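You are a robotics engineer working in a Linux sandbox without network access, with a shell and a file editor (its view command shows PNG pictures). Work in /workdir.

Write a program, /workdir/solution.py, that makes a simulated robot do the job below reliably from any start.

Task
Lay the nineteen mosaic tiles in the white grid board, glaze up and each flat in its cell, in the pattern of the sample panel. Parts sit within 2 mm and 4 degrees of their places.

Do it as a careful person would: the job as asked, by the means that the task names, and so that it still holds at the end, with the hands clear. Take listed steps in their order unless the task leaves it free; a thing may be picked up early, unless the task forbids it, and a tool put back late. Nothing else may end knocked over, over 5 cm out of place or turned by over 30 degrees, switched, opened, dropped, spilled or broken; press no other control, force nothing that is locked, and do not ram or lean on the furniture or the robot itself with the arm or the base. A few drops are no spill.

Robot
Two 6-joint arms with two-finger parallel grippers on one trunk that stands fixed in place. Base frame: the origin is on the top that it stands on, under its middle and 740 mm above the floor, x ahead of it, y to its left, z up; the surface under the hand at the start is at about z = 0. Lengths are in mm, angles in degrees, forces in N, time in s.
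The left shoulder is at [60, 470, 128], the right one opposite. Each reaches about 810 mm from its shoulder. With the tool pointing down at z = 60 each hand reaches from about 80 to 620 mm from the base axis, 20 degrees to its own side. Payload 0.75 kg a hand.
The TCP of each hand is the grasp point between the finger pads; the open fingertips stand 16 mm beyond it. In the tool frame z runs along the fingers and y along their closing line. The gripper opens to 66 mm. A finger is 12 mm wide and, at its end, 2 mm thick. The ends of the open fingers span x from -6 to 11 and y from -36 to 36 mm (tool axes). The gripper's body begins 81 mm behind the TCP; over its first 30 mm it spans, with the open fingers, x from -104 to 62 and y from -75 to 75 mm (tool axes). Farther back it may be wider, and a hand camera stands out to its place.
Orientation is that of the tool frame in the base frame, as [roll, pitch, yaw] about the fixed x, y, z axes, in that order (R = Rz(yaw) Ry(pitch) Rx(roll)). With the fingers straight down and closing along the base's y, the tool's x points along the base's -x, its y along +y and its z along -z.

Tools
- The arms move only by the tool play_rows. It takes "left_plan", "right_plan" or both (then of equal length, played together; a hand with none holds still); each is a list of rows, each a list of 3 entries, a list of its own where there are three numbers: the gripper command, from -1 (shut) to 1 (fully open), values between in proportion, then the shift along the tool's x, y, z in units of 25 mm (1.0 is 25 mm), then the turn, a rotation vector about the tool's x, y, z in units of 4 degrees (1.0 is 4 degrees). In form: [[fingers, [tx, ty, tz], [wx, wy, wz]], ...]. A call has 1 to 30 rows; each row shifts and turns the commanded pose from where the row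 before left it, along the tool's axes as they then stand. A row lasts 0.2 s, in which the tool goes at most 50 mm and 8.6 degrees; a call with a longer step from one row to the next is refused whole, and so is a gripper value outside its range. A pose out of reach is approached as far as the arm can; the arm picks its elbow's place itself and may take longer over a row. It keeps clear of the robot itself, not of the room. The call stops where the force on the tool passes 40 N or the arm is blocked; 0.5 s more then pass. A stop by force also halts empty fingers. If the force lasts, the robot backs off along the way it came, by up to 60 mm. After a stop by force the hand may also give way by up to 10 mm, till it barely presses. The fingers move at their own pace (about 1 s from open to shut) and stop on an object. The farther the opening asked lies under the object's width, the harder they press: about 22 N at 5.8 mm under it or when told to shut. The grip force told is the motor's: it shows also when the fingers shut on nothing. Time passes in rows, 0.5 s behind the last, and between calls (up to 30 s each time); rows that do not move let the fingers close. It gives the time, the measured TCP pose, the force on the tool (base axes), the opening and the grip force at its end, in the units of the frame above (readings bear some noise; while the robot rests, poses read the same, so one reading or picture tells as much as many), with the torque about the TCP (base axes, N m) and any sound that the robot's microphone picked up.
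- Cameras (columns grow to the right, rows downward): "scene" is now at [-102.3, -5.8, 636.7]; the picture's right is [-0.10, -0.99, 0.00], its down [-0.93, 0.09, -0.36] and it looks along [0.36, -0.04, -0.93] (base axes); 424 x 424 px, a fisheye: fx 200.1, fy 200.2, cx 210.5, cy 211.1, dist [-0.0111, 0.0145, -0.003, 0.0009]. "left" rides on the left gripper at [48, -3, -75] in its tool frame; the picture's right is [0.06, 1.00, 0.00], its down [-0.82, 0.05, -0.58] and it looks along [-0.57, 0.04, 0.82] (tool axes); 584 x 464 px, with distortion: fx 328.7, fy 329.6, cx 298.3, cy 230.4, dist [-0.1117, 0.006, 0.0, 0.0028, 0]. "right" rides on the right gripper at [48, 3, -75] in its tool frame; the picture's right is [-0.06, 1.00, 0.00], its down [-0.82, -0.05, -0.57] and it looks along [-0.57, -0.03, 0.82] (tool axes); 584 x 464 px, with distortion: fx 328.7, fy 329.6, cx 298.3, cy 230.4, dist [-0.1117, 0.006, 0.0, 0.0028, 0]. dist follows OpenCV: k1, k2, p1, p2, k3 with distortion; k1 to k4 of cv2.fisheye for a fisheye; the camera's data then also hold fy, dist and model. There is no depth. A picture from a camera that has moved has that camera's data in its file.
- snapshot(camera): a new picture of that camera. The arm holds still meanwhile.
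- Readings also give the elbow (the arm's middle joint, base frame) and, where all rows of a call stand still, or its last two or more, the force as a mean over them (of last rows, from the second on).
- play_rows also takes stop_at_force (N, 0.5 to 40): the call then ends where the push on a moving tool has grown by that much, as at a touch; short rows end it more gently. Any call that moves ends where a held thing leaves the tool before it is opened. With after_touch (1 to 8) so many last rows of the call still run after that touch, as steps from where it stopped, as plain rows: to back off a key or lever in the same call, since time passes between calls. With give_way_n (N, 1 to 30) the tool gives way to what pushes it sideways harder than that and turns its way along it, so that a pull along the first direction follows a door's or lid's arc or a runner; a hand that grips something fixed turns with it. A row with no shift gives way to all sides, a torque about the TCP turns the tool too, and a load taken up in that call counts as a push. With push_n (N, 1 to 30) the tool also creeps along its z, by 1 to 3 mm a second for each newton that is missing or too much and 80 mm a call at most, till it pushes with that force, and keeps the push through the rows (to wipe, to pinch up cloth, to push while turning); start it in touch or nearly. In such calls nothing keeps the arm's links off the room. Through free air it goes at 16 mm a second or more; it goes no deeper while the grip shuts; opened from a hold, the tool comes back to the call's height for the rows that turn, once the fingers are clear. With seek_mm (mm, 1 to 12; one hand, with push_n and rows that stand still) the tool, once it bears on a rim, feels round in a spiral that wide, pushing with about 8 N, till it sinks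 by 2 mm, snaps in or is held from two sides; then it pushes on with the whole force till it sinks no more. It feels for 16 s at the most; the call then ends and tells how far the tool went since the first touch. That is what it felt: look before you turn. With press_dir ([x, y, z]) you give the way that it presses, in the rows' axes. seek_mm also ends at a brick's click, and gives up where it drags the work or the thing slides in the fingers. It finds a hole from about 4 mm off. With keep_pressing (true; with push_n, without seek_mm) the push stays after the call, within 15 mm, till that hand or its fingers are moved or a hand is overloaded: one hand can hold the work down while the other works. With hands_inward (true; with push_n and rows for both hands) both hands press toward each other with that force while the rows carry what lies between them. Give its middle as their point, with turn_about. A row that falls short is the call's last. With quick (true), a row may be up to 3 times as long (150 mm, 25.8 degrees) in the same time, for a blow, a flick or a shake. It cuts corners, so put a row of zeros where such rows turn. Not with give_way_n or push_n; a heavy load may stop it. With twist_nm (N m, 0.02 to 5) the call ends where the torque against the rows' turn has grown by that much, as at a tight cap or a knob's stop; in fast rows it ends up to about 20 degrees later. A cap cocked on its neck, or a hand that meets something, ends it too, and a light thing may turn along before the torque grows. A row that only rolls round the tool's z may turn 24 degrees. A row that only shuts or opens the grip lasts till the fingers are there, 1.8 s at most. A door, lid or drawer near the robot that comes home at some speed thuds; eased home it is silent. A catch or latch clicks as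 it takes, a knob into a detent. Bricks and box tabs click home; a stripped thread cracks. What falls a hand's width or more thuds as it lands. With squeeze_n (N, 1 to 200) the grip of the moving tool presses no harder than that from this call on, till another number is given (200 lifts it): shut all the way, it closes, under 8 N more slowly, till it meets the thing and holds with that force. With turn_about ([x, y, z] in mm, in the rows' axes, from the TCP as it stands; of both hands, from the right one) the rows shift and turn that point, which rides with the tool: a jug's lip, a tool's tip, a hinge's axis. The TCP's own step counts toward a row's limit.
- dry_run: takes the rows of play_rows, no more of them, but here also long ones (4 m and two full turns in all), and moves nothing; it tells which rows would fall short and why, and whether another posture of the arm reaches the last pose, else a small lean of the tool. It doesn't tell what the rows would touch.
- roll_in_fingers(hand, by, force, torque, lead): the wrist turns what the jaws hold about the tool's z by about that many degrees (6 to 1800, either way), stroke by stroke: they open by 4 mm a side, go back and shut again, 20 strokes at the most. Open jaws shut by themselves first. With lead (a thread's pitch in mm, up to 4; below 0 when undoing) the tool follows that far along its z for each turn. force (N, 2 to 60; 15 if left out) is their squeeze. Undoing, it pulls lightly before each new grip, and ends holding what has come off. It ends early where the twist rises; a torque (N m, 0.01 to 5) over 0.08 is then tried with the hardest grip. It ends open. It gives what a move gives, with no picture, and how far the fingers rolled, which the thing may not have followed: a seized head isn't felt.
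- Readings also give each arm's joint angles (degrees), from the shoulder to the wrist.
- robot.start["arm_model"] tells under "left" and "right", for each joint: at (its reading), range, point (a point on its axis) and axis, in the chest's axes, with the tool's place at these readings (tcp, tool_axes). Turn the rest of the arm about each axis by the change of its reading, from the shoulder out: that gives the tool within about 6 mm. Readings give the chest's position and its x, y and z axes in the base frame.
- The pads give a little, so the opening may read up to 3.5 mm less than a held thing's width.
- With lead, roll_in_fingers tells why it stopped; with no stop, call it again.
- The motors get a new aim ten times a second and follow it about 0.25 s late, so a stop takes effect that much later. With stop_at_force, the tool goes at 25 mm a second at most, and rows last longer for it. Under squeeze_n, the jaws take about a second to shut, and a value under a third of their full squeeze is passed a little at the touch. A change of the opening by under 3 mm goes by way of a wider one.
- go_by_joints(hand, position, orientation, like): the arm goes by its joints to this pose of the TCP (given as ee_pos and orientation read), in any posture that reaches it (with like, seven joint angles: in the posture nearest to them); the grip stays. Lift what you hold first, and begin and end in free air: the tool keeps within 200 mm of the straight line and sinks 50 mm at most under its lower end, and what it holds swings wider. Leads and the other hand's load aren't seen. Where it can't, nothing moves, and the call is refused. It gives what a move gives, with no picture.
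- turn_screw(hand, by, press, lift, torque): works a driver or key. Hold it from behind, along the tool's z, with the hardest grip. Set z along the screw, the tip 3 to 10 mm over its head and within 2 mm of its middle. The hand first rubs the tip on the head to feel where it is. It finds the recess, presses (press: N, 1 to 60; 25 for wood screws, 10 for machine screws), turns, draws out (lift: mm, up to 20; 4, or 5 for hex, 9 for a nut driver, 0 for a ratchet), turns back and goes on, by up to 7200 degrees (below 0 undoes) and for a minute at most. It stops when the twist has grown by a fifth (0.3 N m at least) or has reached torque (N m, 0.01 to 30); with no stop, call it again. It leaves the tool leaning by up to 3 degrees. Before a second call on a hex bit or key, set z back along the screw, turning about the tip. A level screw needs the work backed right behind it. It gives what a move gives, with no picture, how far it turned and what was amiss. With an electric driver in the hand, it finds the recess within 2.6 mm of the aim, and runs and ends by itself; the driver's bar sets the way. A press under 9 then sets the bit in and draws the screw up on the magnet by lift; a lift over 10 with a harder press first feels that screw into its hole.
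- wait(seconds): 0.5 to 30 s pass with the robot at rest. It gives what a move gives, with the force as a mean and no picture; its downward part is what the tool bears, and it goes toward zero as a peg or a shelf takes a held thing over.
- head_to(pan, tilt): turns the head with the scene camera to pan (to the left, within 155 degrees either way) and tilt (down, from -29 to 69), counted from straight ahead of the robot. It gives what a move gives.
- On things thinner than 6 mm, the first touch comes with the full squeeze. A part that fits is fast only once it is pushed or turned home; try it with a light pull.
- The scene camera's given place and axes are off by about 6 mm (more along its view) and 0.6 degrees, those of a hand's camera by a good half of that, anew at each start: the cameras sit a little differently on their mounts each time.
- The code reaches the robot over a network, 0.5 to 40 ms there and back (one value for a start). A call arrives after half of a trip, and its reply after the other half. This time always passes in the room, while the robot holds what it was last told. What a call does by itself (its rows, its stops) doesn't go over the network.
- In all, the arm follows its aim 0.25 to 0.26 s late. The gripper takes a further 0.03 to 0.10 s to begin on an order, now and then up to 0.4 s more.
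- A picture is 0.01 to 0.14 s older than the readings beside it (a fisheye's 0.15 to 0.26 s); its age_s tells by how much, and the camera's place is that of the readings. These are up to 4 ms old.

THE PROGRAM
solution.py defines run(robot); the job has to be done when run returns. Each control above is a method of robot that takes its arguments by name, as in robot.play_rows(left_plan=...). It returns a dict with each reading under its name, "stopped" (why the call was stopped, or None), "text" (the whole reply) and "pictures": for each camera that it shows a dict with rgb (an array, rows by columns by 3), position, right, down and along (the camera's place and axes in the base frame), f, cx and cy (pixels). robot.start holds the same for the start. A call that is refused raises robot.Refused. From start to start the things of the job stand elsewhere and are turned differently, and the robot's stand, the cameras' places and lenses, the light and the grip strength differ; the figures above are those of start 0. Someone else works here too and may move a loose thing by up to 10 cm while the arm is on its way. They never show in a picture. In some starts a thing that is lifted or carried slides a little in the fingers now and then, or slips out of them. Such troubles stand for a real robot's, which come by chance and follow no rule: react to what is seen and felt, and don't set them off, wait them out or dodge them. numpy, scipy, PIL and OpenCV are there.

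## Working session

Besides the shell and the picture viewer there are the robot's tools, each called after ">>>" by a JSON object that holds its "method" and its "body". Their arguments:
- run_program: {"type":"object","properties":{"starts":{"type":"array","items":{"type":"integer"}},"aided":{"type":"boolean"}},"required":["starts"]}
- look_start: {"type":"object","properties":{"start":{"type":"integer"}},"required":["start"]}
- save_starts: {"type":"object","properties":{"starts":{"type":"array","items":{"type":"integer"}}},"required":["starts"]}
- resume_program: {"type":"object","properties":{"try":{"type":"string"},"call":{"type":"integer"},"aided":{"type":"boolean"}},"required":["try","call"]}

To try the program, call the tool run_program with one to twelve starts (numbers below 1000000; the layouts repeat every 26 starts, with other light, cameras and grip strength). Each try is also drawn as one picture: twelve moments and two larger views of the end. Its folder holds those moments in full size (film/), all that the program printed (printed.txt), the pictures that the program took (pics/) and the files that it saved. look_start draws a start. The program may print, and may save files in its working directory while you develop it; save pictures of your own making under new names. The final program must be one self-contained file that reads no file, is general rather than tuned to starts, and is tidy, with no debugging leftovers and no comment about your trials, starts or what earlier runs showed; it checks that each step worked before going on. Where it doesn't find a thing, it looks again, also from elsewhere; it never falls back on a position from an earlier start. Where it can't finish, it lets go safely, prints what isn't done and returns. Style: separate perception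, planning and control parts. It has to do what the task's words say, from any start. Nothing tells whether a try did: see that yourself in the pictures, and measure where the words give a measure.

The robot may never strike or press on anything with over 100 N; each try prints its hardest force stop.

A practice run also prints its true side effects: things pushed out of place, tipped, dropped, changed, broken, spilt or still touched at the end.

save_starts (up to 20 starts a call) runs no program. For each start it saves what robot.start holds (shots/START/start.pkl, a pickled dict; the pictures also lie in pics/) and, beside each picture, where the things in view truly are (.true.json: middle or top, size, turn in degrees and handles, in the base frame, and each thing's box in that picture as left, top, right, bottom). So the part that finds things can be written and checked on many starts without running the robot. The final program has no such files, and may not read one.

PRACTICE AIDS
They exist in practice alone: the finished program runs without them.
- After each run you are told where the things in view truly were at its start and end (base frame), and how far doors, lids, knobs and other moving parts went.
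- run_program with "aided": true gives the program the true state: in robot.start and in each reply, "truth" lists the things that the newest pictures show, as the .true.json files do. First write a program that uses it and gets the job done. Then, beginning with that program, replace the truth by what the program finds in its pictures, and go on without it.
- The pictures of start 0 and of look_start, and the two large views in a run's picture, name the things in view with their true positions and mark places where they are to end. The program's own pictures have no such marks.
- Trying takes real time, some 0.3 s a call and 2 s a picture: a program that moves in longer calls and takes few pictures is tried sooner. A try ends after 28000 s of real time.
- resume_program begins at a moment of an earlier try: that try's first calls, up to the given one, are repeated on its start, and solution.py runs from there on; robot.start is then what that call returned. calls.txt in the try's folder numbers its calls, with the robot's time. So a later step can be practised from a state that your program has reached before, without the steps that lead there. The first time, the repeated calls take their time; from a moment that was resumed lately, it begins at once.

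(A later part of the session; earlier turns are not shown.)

View /workdir/v/a.png

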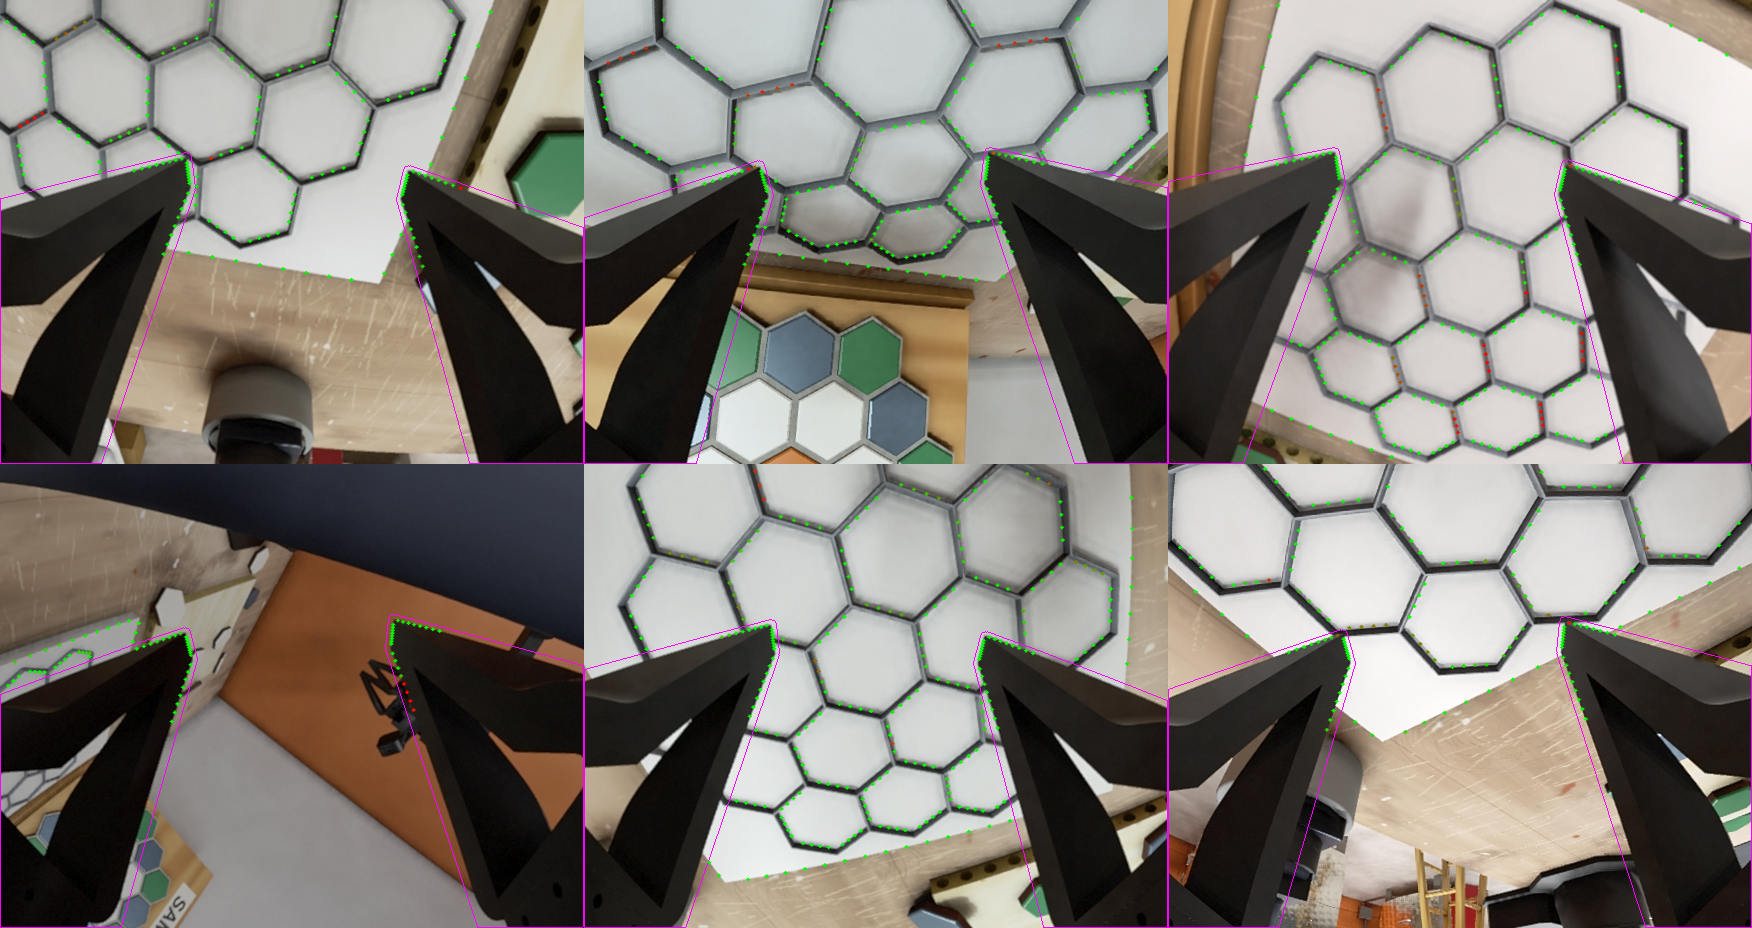

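```bash
cd /workdir && ls -la . src dev && cat src/a_geometry.py
```

```text
.:
total 52
drwxr-xr-x  9 agent agent  4096 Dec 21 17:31 .
drwxr-xr-x 22 root  root   4096 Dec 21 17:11 ..
drwxr-xr-x  2 agent agent  4096 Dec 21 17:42 dev
drwxr-xr-x  2 agent agent  4096 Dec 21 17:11 pics
drwxr-xr-x 12 agent agent  4096 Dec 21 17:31 runs
drwxr-xr-x 28 agent agent  4096 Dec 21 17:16 shots
-rw-r--r--  1 agent agent 14038 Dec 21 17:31 solution.py
drwxr-xr-x  2 agent agent  4096 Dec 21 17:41 src
drwxr-xr-x  3 agent agent  4096 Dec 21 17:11 start0
drwxr-xr-x  2 agent agent  4096 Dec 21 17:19 v

dev:
total 100
drwxr-xr-x 2 agent agent  4096 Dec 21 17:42 .
drwxr-xr-x 9 agent agent  4096 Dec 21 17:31 ..
-rw-r--r-- 1 agent agent  2152 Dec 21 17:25 base0.py
-rw-r--r-- 1 agent agent 21395 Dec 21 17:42 cal.pkl
-rw-r--r-- 1 agent agent  2312 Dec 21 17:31 exp4.py
-rw-r--r-- 1 agent agent  2123 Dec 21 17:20 geo0.py
-rw-r--r-- 1 agent agent  1221 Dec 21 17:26 kin0.py
-rw-r--r-- 1 agent agent  1122 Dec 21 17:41 lib.py
-rw-r--r-- 1 agent agent   537 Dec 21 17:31 logger.py
-rw-r--r-- 1 agent agent   850 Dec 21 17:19 mont.py
-rw-r--r-- 1 agent agent   577 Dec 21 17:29 t1.py
-rw-r--r-- 1 agent agent  1627 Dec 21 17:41 t10.py
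-rw-r--r-- 1 agent agent  3648 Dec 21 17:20 t2.py
-rw-r--r-- 1 agent agent   455 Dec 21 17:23 t3.py
-rw-r--r-- 1 agent agent  1092 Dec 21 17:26 t4.py
-rw-r--r-- 1 agent agent  1504 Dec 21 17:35 t5.py
-rw-r--r-- 1 agent agent   354 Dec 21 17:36 t6.py
-rw-r--r-- 1 agent agent   774 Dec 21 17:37 t7.py
-rw-r--r-- 1 agent agent  1286 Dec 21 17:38 t8.py
-rw-r--r-- 1 agent agent  2189 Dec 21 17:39 t9.py

src:
total 44
drwxr-xr-x 2 agent agent 4096 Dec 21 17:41 .
drwxr-xr-x 9 agent agent 4096 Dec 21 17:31 ..
-rw-r--r-- 1 agent agent 5956 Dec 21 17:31 a_geometry.py
-rw-r--r-- 1 agent agent 9956 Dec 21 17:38 b1_camera.py
-rw-r--r-- 1 agent agent 6810 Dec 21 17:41 b2_models.py
-rw-r--r-- 1 agent agent 5233 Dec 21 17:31 d_control.py
import itertools
from dataclasses import dataclass, field

import cv2
import numpy as np
from scipy.optimize import least_squares
from scipy.spatial.transform import Rotation

# ======================================================================
# Geometry. Lengths are in mm, angles in radians, poses are 4 x 4 matrices.
# ======================================================================

DEG = np.pi / 180
SIDES = ("left", "right")


def pose(position=(0, 0, 0), rotation=None):
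    result = np.eye(4)
    result[:3, 3] = position
    if rotation is not None:
        result[:3, :3] = rotation
    return result


def turn(axis, angle):
    """The pose that turns about the x, y or z axis (0, 1 or 2)."""
    i, j = (axis + 1) % 3, (axis + 2) % 3
    result = np.eye(4)
    result[i, i] = result[j, j] = np.cos(angle)
    result[j, i] = np.sin(angle)
    result[i, j] = -result[j, i]
    return result


def shift(x=0.0, y=0.0, z=0.0):
    return pose((x, y, z))


def inverse(frame):
    return pose(-frame[:3, :3].T @ frame[:3, 3], frame[:3, :3].T)


def apply(frame, points):
    return np.asarray(points, float) @ frame[:3, :3].T + frame[:3, 3]


def motion(vector):
    """The pose of a shift (first three numbers) and a rotation vector (last three)."""
    return pose(vector[:3], cv2.Rodrigues(np.array(vector[3:], float))[0])


def rotation_vector(rotation):
    return Rotation.from_matrix(rotation[:3, :3]).as_rotvec()


def difference(target, origin):
    """Shift and rotation vector, in the outer axes, that lead from origin to target."""
    return np.r_[target[:3, 3] - origin[:3, 3], rotation_vector(target[:3, :3] @ origin[:3, :3].T)]


def wrap(angle, period=2 * np.pi):
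    return (angle + period / 2) % period - period / 2


def unit(vectors):
    return vectors / (np.linalg.norm(vectors, axis=-1, keepdims=True) + 1e-12)


def yaw_of(frame):
    return np.arctan2(-frame[0, 1], frame[1, 1])


def tilt_of(frame):
    return np.arccos(min(1.0, abs(frame[2, 2])))


def tool_down(position, yaw, pitch=0.0):
    """A tool that points down, its camera facing along yaw; pitch lifts the camera."""
    return pose(position) @ turn(2, yaw) @ turn(1, np.pi + pitch)


class Kinematics:
    """Closed-form model of one arm: waist, shoulder, elbow and a three-joint wrist."""

    UPPER, ELBOW_OFFSET, FOREARM, HAND = 300.0, 60.0, 300.0, 199.7
    LOW = np.array([-170, -98, 30, -80, 12, -168]) * DEG
    HIGH = np.array([170, 66, 172, 80, 121, 168]) * DEG

    def __init__(self, shoulder):
        self.shoulder = np.array(shoulder, float)

    def forward(self, q):
        return (pose(self.shoulder) @ turn(2, q[0]) @ turn(1, q[1])
                @ shift(self.ELBOW_OFFSET, 0, self.UPPER) @ turn(1, q[2] - np.pi / 2)
                @ shift(self.FOREARM) @ turn(0, q[3]) @ turn(1, q[4]) @ turn(0, q[5])
                @ shift(self.HAND) @ turn(1, np.pi / 2))

    def joints(self, tool):
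        """Joint angles for a tool pose; the arm is stretched if the pose is too far."""
        wrist = tool[:3, 3] - self.HAND * tool[:3, 2] - self.shoulder
        radius, span = np.hypot(wrist[0], wrist[1]), np.linalg.norm(wrist)
        upper = np.hypot(self.UPPER, self.ELBOW_OFFSET)
        bend = (upper ** 2 + span ** 2 - self.FOREARM ** 2) / (2 * upper * span)
        lean = np.arctan2(radius, wrist[2]) - np.arccos(np.clip(bend, -1, 1))
        waist = np.arctan2(wrist[1], wrist[0])
        shoulder = lean - np.arctan2(self.ELBOW_OFFSET, self.UPPER)
        forearm = np.arctan2(radius - upper * np.sin(lean), wrist[2] - upper * np.cos(lean))
        w = (turn(2, waist) @ turn(1, forearm - np.pi / 2)).T[:3, :3] @ (tool @ turn(1, -np.pi / 2))[:3, :3]
        return np.array([waist, shoulder, forearm - shoulder, np.arctan2(w[1, 0], -w[2, 0]),
                         np.arccos(np.clip(w[0, 0], -1, 1)), np.arctan2(w[0, 1], w[0, 2])])

    def reaches(self, tool):
        q = self.joints(tool)
        return bool(np.all(q > self.LOW) and np.all(q < self.HIGH))

    def jacobian(self, q, point):
        """Motion of a point of the tool, and the tool's turn, for each joint."""
        at = self.forward(q) @ point
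        return np.column_stack([difference(self.forward(q + 1e-5 * e) @ point, at) / 1e-5 for e in np.eye(6)])

    def levers(self, q):
        """Level distances (m) from the shoulder, elbow and wrist to the tool."""
        hand = self.HAND * (np.cos(q[4]) * np.sin(q[1] + q[2]) + np.sin(q[4]) * np.cos(q[3]) * np.cos(q[1] + q[2]))
        forearm = self.FOREARM * np.sin(q[1] + q[2])
        upper = self.UPPER * np.sin(q[1]) + self.ELBOW_OFFSET * np.cos(q[1])
        return np.array([upper, forearm, hand]) / 1000

    def polar(self, tool):
        """Azimuth, radius and height about the shoulder, and the tool's yaw from that azimuth."""
        x, y, _ = tool[:3, 3] - self.shoulder
        azimuth, roll = np.arctan2(y, x), self.joints(tool)[5]
        return np.array([azimuth, np.hypot(x, y), tool[2, 3], wrap(yaw_of(tool) - azimuth + roll) - roll])

    def sweep(self, start, end, step, angle_step=7 * DEG):
        """Poses from start to end on a spiral about the shoulder, without winding the wrist up."""
        a, b = self.polar(start), self.polar(end)
        lean_a, lean_b = (turn(2, -yaw_of(t))[:3, :3] @ t[:3, :3] for t in (start, end))
        lean = rotation_vector(lean_b @ lean_a.T)
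        d = b - a
        length = np.linalg.norm([d[0] * max(a[1], b[1]), d[1], d[2]])
        angle = np.hypot(max(abs(d[0] + d[3]), abs(d[3])), np.linalg.norm(lean))
        count = int(max(length / step, angle / angle_step)) + 1
        poses = []
        for t in np.arange(1, count + 1) / count:
            azimuth, radius, z, yaw = a + t * d
            place = self.shoulder[:2] + radius * np.array([np.cos(azimuth), np.sin(azimuth)])
            poses.append(shift(*place, z) @ turn(2, azimuth + yaw) @ motion(np.r_[0, 0, 0, t * lean]) @ pose(rotation=lean_a))
        return poses
```

```bash
cd /workdir && cat src/b1_camera.py src/b2_models.py
```

```text
# ======================================================================
# Perception: pictures and the fitting of edge models to them
# ======================================================================

class View:
    """A picture with its lens and the pose of its camera."""

    def __init__(self, picture):
        self.rgb = np.ascontiguousarray(picture["rgb"], dtype=np.float32)
        self.smooth = cv2.GaussianBlur(self.rgb, (0, 0), 0.7)
        self.height, self.width = self.rgb.shape[:2]
        self.focal = np.array([picture["f"], picture.get("fy", picture["f"])])
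        self.centre = np.array([picture["cx"], picture["cy"]])
        self.fisheye = picture.get("model") == "fisheye"
        self.distortion = np.array(picture.get("dist", np.zeros(5)), float)
        u, _, v = np.linalg.svd(np.column_stack([picture[k] for k in ("right", "down", "along")]))
        self.camera = pose(picture["position"], u @ v)
        self.hidden = np.zeros((self.height, self.width), np.uint8)

    def pixels(self, points):
        """Pixels of points that are given in the camera's own frame."""
        x, y, z = points[..., 0], points[..., 1], points[..., 2]
        if self.fisheye:
            radius = np.hypot(x, y) + 1e-9
            angle = np.arctan2(radius, z)
            scale = angle * np.polyval(np.r_[self.distortion[::-1], 1], angle ** 2) / radius
            return np.stack([x * scale, y * scale], -1) * self.focal + self.centre
        k1, k2, p1, p2, k3 = self.distortion
        x, y = x / np.maximum(z, 1.0), y / np.maximum(z, 1.0)
        r2 = np.minimum(x * x + y * y, 2.5)
        scale = 1 + r2 * (k1 + r2 * (k2 + r2 * k3))
        bent = np.stack([x * scale + 2 * p1 * x * y + p2 * (r2 + 2 * x * x),
                         y * scale + p1 * (r2 + 2 * y * y) + 2 * p2 * x * y], -1)
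        return bent * self.focal + self.centre

    def project(self, points, frame=np.eye(4)):
        return self.pixels(apply(inverse(self.camera) @ frame, points))

    def rays(self, pixels):
        """Directions, in the base frame, in which pixels look."""
        matrix = np.array([[self.focal[0], 0, self.centre[0]], [0, self.focal[1], self.centre[1]], [0, 0, 1]])
        undistort = cv2.fisheye.undistortPoints if self.fisheye else cv2.undistortPoints
        flat = undistort(np.array(pixels, float).reshape(-1, 1, 2), matrix, self.distortion)[:, 0]
        return unit(np.c_[flat, np.ones(len(flat))]) @ self.camera[:3, :3].T

    def onto_level(self, pixels, z):
        rays, eye = self.rays(pixels), self.camera[:3, 3]
        return eye + rays * ((z - eye[2]) / np.minimum(rays[:, 2], -0.05))[:, None]

    def sample(self, pixels, image=None, border=cv2.BORDER_REPLICATE):
        image = self.smooth if image is None else image
        grid = np.clip(pixels, -9999, 9999).astype(np.float32)
        grid = grid.reshape(-1, grid.shape[-2], 2)
        values = cv2.remap(image, grid[..., 0], grid[..., 1], cv2.INTER_LINEAR, borderMode=border)
        return values.reshape(pixels.shape[:-1] + image.shape[2:])

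    def sees(self, pixels, hidden=None):
        hidden = self.hidden if hidden is None else hidden
        column, row = np.round(np.clip(pixels, -9999, 9999)).astype(int).reshape(-1, 2).T
        inside = (column > 2) & (row > 2) & (column < self.width - 3) & (row < self.height - 3)
        free = hidden[np.clip(row, 0, self.height - 1), np.clip(column, 0, self.width - 1)] == 0
        return (inside & free).reshape(pixels.shape[:-1])

    def hide(self, outline, frame, margin, mask=None):
        """Marks the picture of a convex body as hidden."""
        mask = self.hidden if mask is None else mask
        points = apply(inverse(self.camera) @ frame, outline)
        if points[:, 2].min() > 5:
            hull = cv2.convexHull(np.round(np.clip(self.pixels(points), -4000, 4000)).astype(np.int32))
            cv2.fillConvexPoly(mask, hull, 1)
            if margin:
                cv2.polylines(mask, [hull], True, 1, 2 * margin)


STEP, FALL, BAND, RISE = range(4)


@dataclass
class Edges:
    """Points on the edges of a model. Going outward the picture changes in any way (STEP), turns
    darker (FALL) or brighter (RISE), or is dark from the inner to the outer point (BAND)."""
    inner: np.ndarray
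    outer: np.ndarray
    along: np.ndarray
    outward: np.ndarray
    kind: np.ndarray
    tint: np.ndarray
    label: np.ndarray
    slack: np.ndarray

    @classmethod
    def of(cls, inner, along, outward, kind, outer=None, tint=(1, 1, 1), label=0, slack=0.0):
        count = len(inner)
        rows = [np.broadcast_to(a, (count, 3)) for a in (inner, inner if outer is None else outer, along, outward)]
        return cls(*rows, np.broadcast_to(kind, count), np.broadcast_to(np.divide(tint, np.sum(tint)), (count, 3)),
                   np.broadcast_to(label, count), np.broadcast_to(slack, count))

    @classmethod
    def join(cls, parts):
        return cls(*(np.concatenate(column) for column in zip(*(vars(p).values() for p in parts))))

    def __getitem__(self, index):
        return Edges(*(column[index] for column in vars(self).values()))

    def __len__(self):
        return len(self.inner)

    def moved(self, frame):
        rotation = frame[:3, :3].T
        return Edges(apply(frame, self.inner), apply(frame, self.outer), self.along @ rotation,
                     self.outward @ rotation, self.kind, self.tint, self.label, self.slack)


@dataclass
class Fit:
    frame: np.ndarray
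    edges: Edges
    support: np.ndarray
    covariance: np.ndarray

    @property
    def score(self):
        return float(self.support.mean()) if len(self.support) else 0.0


def edge_response(view, frame, edges, reach):
    """For each edge point: its pixel, its outward normal, and how well the picture shows that
    kind of edge at each offset along the normal."""
    at = view.project(edges.inner, frame)
    tangent = unit(view.project(edges.inner + edges.along, frame) - at)
    normal = tangent[:, ::-1] * [1, -1]
    normal *= np.sign(np.sum(normal * (view.project(edges.inner + edges.outward, frame) - at), 1))[:, None]
    band = np.clip(np.sum(normal * (view.project(edges.outer, frame) - at), 1), 0, 30)
    offsets = np.arange(-reach, reach + 0.01, 0.5)

    def slope(start):
        across = at[:, None] + normal[:, None] * (start[:, None] + np.arange(-reach - 1, reach + 1.01, 0.5))[..., None]
        colours = np.mean([view.sample(across + k * tangent[:, None]) for k in (-2, 0, 2)], 0)
        return colours[:, 4:] - colours[:, :-4], (colours[:, 4:] + colours[:, :-4]) / 2

    spread = np.where(edges.kind == BAND, np.maximum(2.6 - band, 0) / 2, 0)
    change, level = slope(-spread)
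    fall = -np.sum(change * edges.tint[:, None], 2) / (np.sum(level * edges.tint[:, None], 2) + 30)
    chroma = change - level * (change.sum(2) / (level.sum(2) + 1))[..., None]
    step = np.sqrt(np.mean(change ** 2 + 3 * chroma ** 2, 2)) / (level.mean(2) + 30)
    change, level = slope(band + spread)
    rise = change.mean(2) / (level.mean(2) + 30)
    fall, rise = np.maximum(fall, 0), np.maximum(rise, 0)
    kind = edges.kind[:, None]
    dark_band = 0.7 * np.sqrt(fall * rise) + 0.25 * fall + 0.05 * rise
    strength = np.select([kind == STEP, kind == FALL, kind == BAND], [step, fall, dark_band], rise)
    return at, normal, offsets, strength


def best_offsets(offsets, strength, width):
    """The most likely peak of each response, and how distinct it is (0 to 1)."""
    peak = np.zeros_like(strength, bool)
    peak[:, 1:-1] = (strength[:, 1:-1] >= strength[:, :-2]) & (strength[:, 1:-1] > strength[:, 2:])
    liked = peak * np.sqrt(strength) * np.exp(-0.5 * (offsets / width) ** 2)
    rows, k = np.arange(len(strength)), np.clip(liked.argmax(1), 1, len(offsets) - 2)
    before, top, after = (strength[rows, k + d] for d in (-1, 0, 1))
    fine = np.clip(0.5 * (before - after) / np.minimum(before - 2 * top + after, -1e-9), -0.5, 0.5)
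    return offsets[k] + 0.5 * fine, peak[rows, k] * top ** 2 / (top ** 2 + 0.04 ** 2)


def fit_model(view, model, frame, spread, reaches, prior=None, pivot=np.eye(4)):
    """Moves a model so that its edges lie on the picture's. model(frame) gives the visible edges;
    spread holds the standard deviations of the prior pose, about the pivot in the model's frame."""
    prior = frame if prior is None else prior
    stiffness = np.diag(1 / np.square(spread))
    covariance = np.linalg.inv(stiffness)
    for reach in reaches:
        edges = model(frame)
        if len(edges) < 4:
            return Fit(frame, edges, np.zeros(len(edges)), covariance)
        at, normal, offsets, strength = edge_response(view, frame, edges, reach)
        offset, clarity = best_offsets(offsets, strength, 0.7 * reach)
        wanted = np.sum(at * normal, 1) + offset
        local = apply(inverse(pivot), edges.inner)
        frame = frame @ pivot
        slopes = np.column_stack([np.sum((view.project(local, frame @ motion(e * h)) - at) * normal, 1) / h
                                  for e, h in zip(np.eye(6), [0.01] * 3 + [1e-4] * 3)])
        noise = np.hypot(1.0, edges.slack * np.linalg.norm(slopes[:, :3], axis=1))
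        for scale in np.geomspace(max(reach / 2, 1.0), max(reach / 8, 0.8), 4):
            residual = wanted - np.sum(view.project(local, frame) * normal, 1)
            weight = clarity / (1 + (residual / (scale * noise)) ** 2) ** 1.5 / noise ** 2
            pull = inverse(frame) @ prior @ pivot
            covariance = np.linalg.inv(slopes.T @ (slopes * weight[:, None]) + stiffness)
            frame = frame @ motion(covariance @ (slopes.T @ (weight * residual)
                                                 + stiffness @ np.r_[pull[:3, 3], rotation_vector(pull)]))
        residual = wanted - np.sum(view.project(local, frame) * normal, 1)
        frame = frame @ inverse(pivot)
    return Fit(frame, edges, clarity * np.exp(-0.5 * (residual / (1.2 * noise)) ** 2), covariance)


# ======================================================================
# Perception: the shapes of the fingers, a tile and the grid board
# ======================================================================

FINGERTIP = np.array([4.4, 0.0, 16.0])      # middle of the fingers' ends, in the tool's frame
FINGERTIP_WIDTH = 10.0
FINGER_BACK = np.array([0.225, 0.38, -1.0])  # the edges of a finger, from its end toward the hand
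FINGER_PALM = np.array([-0.335, 0.085, -1.0])

TILE_RADIUS = 25.5                           # middle to flat side
TILE_THICKNESS = 10.5                        # a tile's frame lies in the middle of its glazed top
GLAZE_DEPTH = 2.3
GLAZE_ROUNDING = 2.2
GLAZES = {"white": (1, 1, 1), "green": (0.2, 1, 0.4), "blue": (0.1, 0.5, 1), "orange": (1, 0.4, 0.1)}

PITCH = 55.2                                 # the board's frame lies on the floor of its middle cell
BOARD_HALF = np.array([150.0, 140.0])
BOARD_FLOOR = 17.5
RIB = np.array([[-1.7, 0.0], [-0.5, 3.6], [0.5, 3.6], [1.7, 0.0]])

FLATS = np.array([[np.cos(a), np.sin(a), 0] for a in np.arange(6) * 60 * DEG])
UP = np.array([0.0, 0.0, 1.0])
CELLS = np.array([a * FLATS[0] + b * FLATS[1] for a in range(-2, 3) for b in range(-2, 3) if abs(a + b) <= 2]) * PITCH
NEIGHBOURS = [[next((j for j, other in enumerate(CELLS) if np.linalg.norm(cell + PITCH * flat - other) < 1), None)
               for flat in FLATS] for cell in CELLS]


def hexagon(radius, z=0.0):
    return (FLATS + np.roll(FLATS, 1, 0)) * radius * 2 / 3 + z * UP


TILE_BODY = np.r_[hexagon(TILE_RADIUS), hexagon(TILE_RADIUS, -TILE_THICKNESS)]


def seat(cell):
    """Pose, in the board's frame, of a tile that lies in a cell."""
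    return pose(CELLS[cell] + TILE_THICKNESS * UP)


def finger_corners(width, sign):
    half = FINGERTIP_WIDTH / 2
    return FINGERTIP + [half, sign * width / 2, 0], FINGERTIP + [-half, sign * width / 2, 0]


def finger_edges(width):
    parts, steps = [], (np.arange(8)[:, None] + 0.7) / 8.4
    for sign in (-1, 1):
        mirror = np.array([1, sign, 1])
        front, rear = finger_corners(width, sign)
        for start, run, outward in ((front + [0, 0.2 * sign, 0], 20 * FINGER_BACK, (1, 1, 0)),
                                    (front - [1, 0, 0], rear - front + [2, 0, 0], (0, -1, 0)),
                                    (rear, 25 * FINGER_PALM, (-1, -1, 0))):
            parts.append(Edges.of(start + steps * run * mirror, unit(run * mirror), mirror * outward, RISE))
    return Edges.join(parts)


def finger_outline(width, sign):
    mirror = np.array([1, sign, 1])
    front, rear = finger_corners(width, sign)
    back = np.array([0, 20, 40, 60, 80])[:, None]
    return np.r_[front + back * FINGER_BACK * mirror, rear + back * FINGER_PALM * mirror,
                 [rear + [-20, sign * 45, -75]]]


def tile_edges(eye, colour, count=7, free_sides=True, slack=0.0):
    """The outline of a tile's glaze as seen from a point in the tile's frame."""
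    side = np.repeat(np.arange(6), count)
    normal = FLATS[side]
    along = np.cross(UP, normal)
    place = np.tile(np.linspace(-11, 11, count), 6)[:, None] * along
    beyond = normal @ eye - TILE_RADIUS
    slant = np.arctan2(np.maximum(-beyond, 0), eye[2] + GLAZE_DEPTH)[:, None]
    inner = place + normal * (TILE_RADIUS - GLAZE_ROUNDING * (1 - np.cos(slant))) + UP * (GLAZE_ROUNDING * np.sin(slant) - GLAZE_DEPTH)
    foot = place + normal * TILE_RADIUS - UP * TILE_THICKNESS
    kind = np.where(beyond > 0.06 * eye[2], BAND if free_sides else FALL, STEP)
    return Edges.of(inner, along, normal, kind, foot, GLAZES[colour], side, slack)


def rib_edges(eye, taken):
    """The ribs that have no tile beside them, as dark bands seen from a point in the board's frame."""
    ribs = np.array([(i, k) for i in range(len(CELLS)) for k, j in enumerate(NEIGHBOURS[i])
                     if (j is None or j > i) and i not in taken and j not in taken], int).reshape(-1, 2)
    cell, side = np.repeat(ribs, 4, 0).T
    normal = FLATS[side]
    along = np.cross(UP, normal)
    middle = CELLS[cell] + normal * PITCH / 2 + along * np.tile([-9, -3, 3, 9], len(ribs))[:, None]
    bearing = (RIB[:, 0] - np.sum((eye - middle) * normal, 1)[:, None]) / (eye[2] - RIB[:, 1])
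    first, last = RIB[bearing.argmin(1)], RIB[bearing.argmax(1)]
    return Edges.of(middle + normal * first[:, :1] + UP * first[:, 1:], along, normal, BAND,
                    middle + normal * last[:, :1] + UP * last[:, 1:], label=-1)


def rim_edges():
    parts = []
    for axis, sign in itertools.product((0, 1), (-1, 1)):
        outward, along = sign * np.eye(3)[axis], np.eye(3)[1 - axis]
        points = outward * (BOARD_HALF[axis] - 0.4) + np.linspace(-130, 130, 18)[:, None] * along
        parts.append(Edges.of(points, along, outward, STEP, label=-2, slack=0.8))
    return Edges.join(parts)


def board_edges(view, frame, laid, doubtful=()):
    """The visible edges of the board with its tiles (laid maps cells to colours)."""
    eye = apply(inverse(frame), view.camera[:3, 3])
    covered = view.hidden.copy()
    for cell in [*laid, *doubtful]:
        view.hide(TILE_BODY, frame @ seat(cell), 3, covered)
    low = Edges.join([rib_edges(eye, {*laid, *doubtful}), rim_edges()])
    parts = [low[view.sees(view.project(low.inner, frame), covered) & view.sees(view.project(low.outer, frame), covered)]]
    for cell, colour in laid.items():
        rim = tile_edges(eye - seat(cell)[:3, 3], colour, 4, False, 0.35).moved(seat(cell))
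        rim.label = np.full(len(rim), cell)
        parts.append(rim[view.sees(view.project(rim.inner, frame))])
    edges = Edges.join(parts)
    return edges[apply(inverse(view.camera) @ frame, edges.inner)[:, 2] > 30]


def fit_board(view, frame, laid, spread, reaches, doubtful=(), pivot=np.eye(4), prior=None):
    return fit_model(view, lambda f: board_edges(view, f, laid, doubtful), frame, spread, reaches, prior, pivot)


def fit_tile(view, frame, colour, spread, reaches, prior=None, free_sides=True):
    def model(f):
        edges = tile_edges(apply(inverse(f), view.camera[:3, 3]), colour, free_sides=free_sides)
        return edges[view.sees(view.project(edges.inner, f))]
    return fit_model(view, model, frame, spread, reaches, prior)


def fit_fingers(view, tool, width, spread=5.0):
    """Where the tool truly is in a hand camera's picture; the cameras sit loosely on their mounts."""
    edges = finger_edges(width)
    starts = [tool @ shift(0, y, z) for y, z in ((0, 0), (-4, 0), (4, 0), (0, -6), (0, 6))]
    fits = [fit_model(view, lambda f: edges, start, [spread] * 3 + [0.002] * 3, (20, 10, 5, 3), tool) for start in starts]
    return max(fits, key=lambda fit: fit.score)


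def hide_fingers(view, tool, width, margin=5):
    for sign in (-1, 1):
        view.hide(finger_outline(width, sign), tool, margin)
```

```bash
cd /workdir && cat src/d_control.py dev/lib.py dev/logger.py dev/exp4.py dev/mont.py dev/t10.py
```

```text
# ======================================================================
# Control
# ======================================================================

class Servo:
    """Moves one arm in the frame of its own readings, making up for sag and joint friction."""

    JITTER = 0.11 * DEG
    SUBSETS = [list(s) for n in range(1, 7) for s in itertools.combinations(range(6), n)]

    def __init__(self, robot, side):
        self.robot, self.side = robot, side
        model = robot.start["arm_model"][side]
        self.kin = Kinematics(np.round(np.add(model["point"][1], robot.start["chest position"])))
        self.reply = robot.start
        self.aim = self.tool
        self.fingers = 1.0
        self.trim = np.zeros((2, 6))
        self.heading = np.zeros(6)

    @property
    def tool(self):
        rotation = Rotation.from_euler("xyz", self.reply[self.side + "_orientation"], degrees=True)
        return pose(self.reply[self.side + "_ee_pos"], rotation.as_matrix())

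    @property
    def width(self):
        return self.reply[self.side + "_gripper_width"]

    def lead(self, q, heading):
        """How far each joint's aim must lie from q to move it up (1), down (-1) or not at all (0)."""
        upper, forearm, hand = self.kin.levers(q)
        load = max(upper + 0.6 * forearm + 0.3 * hand, 0.0)
        sag = np.array([0, 0.3 + 2.0 * load, 0.3, 0, 0, 0])
        friction = np.array([0.14, 0.55 + 1.7 * load, 0.45, 0.25, 0.25, 0.15])
        trim = self.trim.mean(0) + heading * (self.trim[1] - self.trim[0]) / 2
        return (heading * friction - sag) * DEG + trim

    def anchor(self, tool):
        """Goes to a pose by the joints, which also makes the commanded pose known."""
        angles = Rotation.from_matrix(tool[:3, :3]).as_euler("xyz", degrees=True)
        self.reply = self.robot.go_by_joints(hand=self.side, position=tool[:3, 3].tolist(), orientation=angles.tolist())
        self.aim = tool

    def play(self, aims, **options):
        rows, last = [], self.aim
        for aim in aims:
            step = inverse(last) @ aim
            parts = int(max(np.linalg.norm(step[:3, 3]) / 48, np.linalg.norm(rotation_vector(step)) / (8.4 * DEG))) + 1
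            origin, vector = last, np.r_[step[:3, 3], rotation_vector(step)]
            for k in range(1, parts + 1):
                following = origin @ motion(vector * k / parts)
                step = inverse(last) @ following
                rows.append([self.fingers, (step[:3, 3] / 25).tolist(), (rotation_vector(step) / (4 * DEG)).tolist()])
                last = following
        self.aim = last
        for k in range(0, len(rows), 30):
            self.reply = self.robot.play_rows(**{self.side + "_plan": rows[k:k + 30]}, **options)
            if self.reply["stopped"]:
                return False
        return True

    def follow(self, poses, rest=1):
        """Goes through the poses, one a row."""
        start = q = self.kin.joints(self.tool)
        aims = []
        for tool in poses:
            following = self.kin.joints(tool)
            self.heading = np.where(abs(following - q) > 0.04 * DEG, np.sign(following - q), self.heading)
            q = following
            aims.append(self.kin.forward(q + self.lead(q, self.heading)))
        done = self.play(aims + aims[-1:] * rest)
        self.note(start, q, 'follow')
        return done

    def note(self, start, wanted, tag):
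        pass

    def learn(self, start, gain):
        """Adjusts the leads of the joints that have just moved to what they showed."""
        q = self.kin.joints(self.tool)
        miss = self.kin.joints(self.aim) - q - self.lead(q, self.heading)
        moved = (q - start) * self.heading > 0.05 * DEG
        for j in np.flatnonzero(self.heading):
            if moved[j] or miss[j] * self.heading[j] > 0:
                side = int(self.heading[j] > 0)
                self.trim[side, j] += gain * miss[j]
                self.trim[1 - side, j] += 0.5 * gain * miss[j]

    def settle(self, target, tolerance, point=np.eye(4), tries=10):
        """Corrects the pose with the joints that disturb it least; returns the miss in tolerances."""
        for attempt in range(tries + 1):
            error = difference(target @ point, self.tool @ point) / tolerance
            miss = max(np.hypot(*error[:2]), abs(error[2]), np.hypot(*error[3:5]), abs(error[5]))
            if miss <= 1 or attempt == tries:
                return miss
            q = self.kin.joints(self.tool)
            effect = self.kin.jacobian(q, point) / np.array(tolerance)[:, None]
            best, step = np.inf, None
            for subset in self.SUBSETS:
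                columns = effect[:, subset]
                change = np.linalg.lstsq(columns, error, rcond=None)[0]
                cost = np.sum((columns @ change - error) ** 2) + np.sum((columns * self.JITTER) ** 2)
                if cost < best:
                    best, step = cost, np.zeros(6)
                    step[subset] = change
            self.heading = np.sign(step)
            if not self.play([self.kin.forward(q + step + self.lead(q + step, self.heading))]):
                return np.inf
            self.note(q, q + step, 'settle')
            self.learn(q, 0.4)
import pickle,sys,glob,os,time
sys.path.insert(0,'dev'); from mont import mont
for f in sorted(glob.glob('src/[abc]*.py')): exec(compile(open(f).read(),f,'exec'))
np.set_printoptions(suppress=True,linewidth=200,precision=2)
def toolof(r,h): return pose(r[h+'_ee_pos'],Rotation.from_euler('xyz',r[h+'_orientation'],degrees=True).as_matrix())
def draw(view,fits,scale=1,gamma=.75,crop=None,mask=True):
    im=(255*(view.rgb[...,::-1]/255)**gamma).astype(np.uint8)
    im=cv2.resize(im,None,fx=scale,fy=scale,interpolation=cv2.INTER_CUBIC)
    if mask:
        cs,_=cv2.findContours(cv2.resize(view.hidden,None,fx=scale,fy=scale,interpolation=0),cv2.RETR_LIST,cv2.CHAIN_APPROX_NONE); cv2.drawContours(im,cs,-1,(255,0,255),1)
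    for f in fits:
        if f is None or not len(f.edges): continue
        for p,s in zip(view.project(f.edges.inner,f.frame),f.support):
            cv2.circle(im,tuple(np.round(((p+.5)*scale-.5)*16).astype(int).tolist()),20,(0,int(255*s),int(255*(1-s))) ,-1,cv2.LINE_AA,4)
    if crop is not None: im=im[int(crop[1]*scale):int(crop[3]*scale),int(crop[0]*scale):int(crop[2]*scale)]
    return im


import pickle, time
_out=open('out.txt','w')
def say(*a):
    _out.write(' '.join(str(x) for x in a)+'\n'); _out.flush()
np.set_printoptions(suppress=True,linewidth=200,precision=2)
MOVES=[]; SHOTS=[]
def _note(self,start,wanted,tag):
    MOVES.append(dict(side=self.side,tag=tag,start=start,wanted=wanted,q=self.kin.joints(self.tool),aim=self.kin.joints(self.aim),heading=self.heading.copy(),trim=self.trim.copy()))
Servo.note=_note
def dump():
    pickle.dump(MOVES,open('moves.pkl','wb')); pickle.dump(SHOTS,open('shots.pkl','wb'))
def run(robot):
    t0=time.time()
    S={s:Servo(robot,s) for s in SIDES}; truth={}
    def addtruth(r):
        for t in r.get('truth',[]): truth[(t['name'],tuple(t['centre']))]=t
    addtruth(robot.start)
    def snap(c,tag,**k):
        r=robot.snapshot(camera=c); addtruth(r)
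        SHOTS.append(dict(tag=tag,cam=c,pic=r['pictures'][c],tool=S[c].tool if c in S else None,width=S[c].width if c in S else None,truth=r.get('truth'),**k))
    def go(s,T,step=35): S[s].follow(S[s].kin.sweep(S[s].tool,T,step))
    sg={'left':1,'right':-1}
    park={s:tool_down([230,sg[s]*500,300],0) for s in SIDES}
    for s in SIDES: S[s].anchor(park[s])
    robot.head_to(pan=0,tilt=55); snap('scene','scene')
    board=[t for t in truth.values() if t['name']=='grid board'][0]; B=np.array(board['centre'])
    rng=np.random.default_rng(int(B[0]))
    tol=np.array([.5,.5,.8,1*DEG,1*DEG,.8*DEG])
    for s in SIDES:
        k=S[s].kin
        for x,y in (((260,420),(430,400)) if s=='left' else ((250,-330),(450,-330),(400,-150))):
            go(s,tool_down([x,y,260],0,25*DEG)); snap(s,'survey')
        n=0
        for _ in range(3000):
            T=tool_down(B+np.r_[rng.uniform(-100,50),rng.uniform(-100,100),rng.uniform(70,110)],rng.uniform(-np.pi,np.pi),rng.uniform(-25,25)*DEG)
            if not k.reaches(T) or not k.reaches(shift(0,0,25)@T): continue
            go(s,shift(0,0,25)@T); go(s,T,12); m=len(MOVES); miss=S[s].settle(T,tol); say(s,'settle',len(MOVES)-m,round(miss,2))
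            snap(s,'board'); n+=1
            if n==7: break
        go(s,shift(0,0,30)@S[s].tool)
        tiles=[t for t in truth.values() if t['name']=='mosaic tile' and t['centre'][1]*sg[s]>B[1]*sg[s] and t['centre'][0]<545]
        tiles.sort(key=lambda t:-t['tilt'])
        for t in tiles[:4]:
            c=np.array(t['centre']); az=np.arctan2(*(c-k.shoulder)[[1,0]])
            T=tool_down(c+[0,0,100],az+rng.uniform(-.5,.5),0)
            if not k.reaches(T): continue
            go(s,T); snap(s,'tile_far',tile=t)
            T=shift(0,0,-55)@T; go(s,T,12); m=len(MOVES); miss=S[s].settle(T,tol); say(s,'settle',len(MOVES)-m,round(miss,2)); snap(s,'tile_near',tile=t)
            go(s,shift(0,0,55)@T)
        go(s,park[s])
    SHOTS.append(dict(tag='truth',truth=list(truth.values())))
    say(time.time()-t0); dump()
import cv2,numpy as np,sys,os
def mont(ims,out,cols=3,scale=1.0,labels=None):
    L=[]
    for i,im in enumerate(ims):
        lab=labels[i] if labels else None
        if isinstance(im,str): lab=lab or os.path.basename(im); im=cv2.imread(im)
        im=cv2.resize(im,None,fx=scale,fy=scale,interpolation=cv2.INTER_AREA if scale<1 else cv2.INTER_CUBIC) if scale!=1 else im.copy()
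        if lab: cv2.putText(im,str(lab),(4,im.shape[0]-6),0,0.45,(0,255,255),1)
        L.append(im)
    h=max(i.shape[0] for i in L); w=max(i.shape[1] for i in L)
    cols=min(cols,len(L)); rows=-(-len(L)//cols); M=np.zeros((rows*h,cols*w,3),np.uint8)
    for k,im in enumerate(L): M[k//cols*h:k//cols*h+im.shape[0],k%cols*w:k%cols*w+im.shape[1]]=im
    cv2.imwrite(out,M)
if __name__=='__main__':
    mont(sys.argv[4:],sys.argv[1],int(sys.argv[2]),float(sys.argv[3]))
exec(open('dev/lib.py').read())
ims=[];OUT={}
for s in (1,14,20,25):
    S=pickle.load(open(f'runs/007_start{s}/shots.pkl','rb')); st=pickle.load(open(f'shots/{s}/start.pkl','rb'))
    b=[t for t in S[-1]['truth'] if t['name']=='grid board'][0]; B=shift(*b['centre'][:2],BOARD_FLOOR)@turn(2,b['yaw']*DEG)
    for h in SIDES:
        Cn=inverse(toolof(st,h))@View(st['pictures'][h]).camera; offs=[]
        for x in S:
            if x.get('cam')!=h: continue
            v=View(x['pic']); T=v.camera@inverse(Cn)
            if x['tag']in('board','survey'):
                f=fit_fingers(v,T,x['width']); offs.append(np.r_[(inverse(T)@f.frame)[:3,3],f.score])
        offs=np.array(offs); o=np.median(offs[:,:3],0); print(s,h,o,offs[:,:3].std(0),offs[:,3].min().round(2))
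        OUT[s,h]=dict(Cn=Cn,off=o,B=B,obs=[])
        for x in S:
            if x.get('cam')!=h or x['tag']!='board': continue
            v=View(x['pic']); T=v.camera@inverse(Cn); hide_fingers(v,T@shift(*o),x['width'])
            t=time.time()
            fs=[fit_board(v,B@shift(dx,dy),{},[15,15,10,.06,.06,.06],(24,16,8,4,3),prior=B) for dx,dy in ((0,0),(12,0),(-12,0),(0,12),(0,-12))]
            f=max(fs,key=lambda f:f.support.sum())
            true=B@inverse(f.frame)@v.camera; d=difference(true,v.camera)
            print('   ',len(f.edges),round(f.score,2),d[:3],d[3:]/DEG,round(time.time()-t,2)) if s==1 else None
            OUT[s,h]['obs'].append((T,true,f.score,len(f.edges)))
            if len(OUT[s,h]['obs'])==2: ims.append(draw(v,[f,fit_fingers(v,T,x['width'])]))
pickle.dump(OUT,open('dev/cal.pkl','wb'))
mont(ims[:6],'v/a.png',3,1)
```

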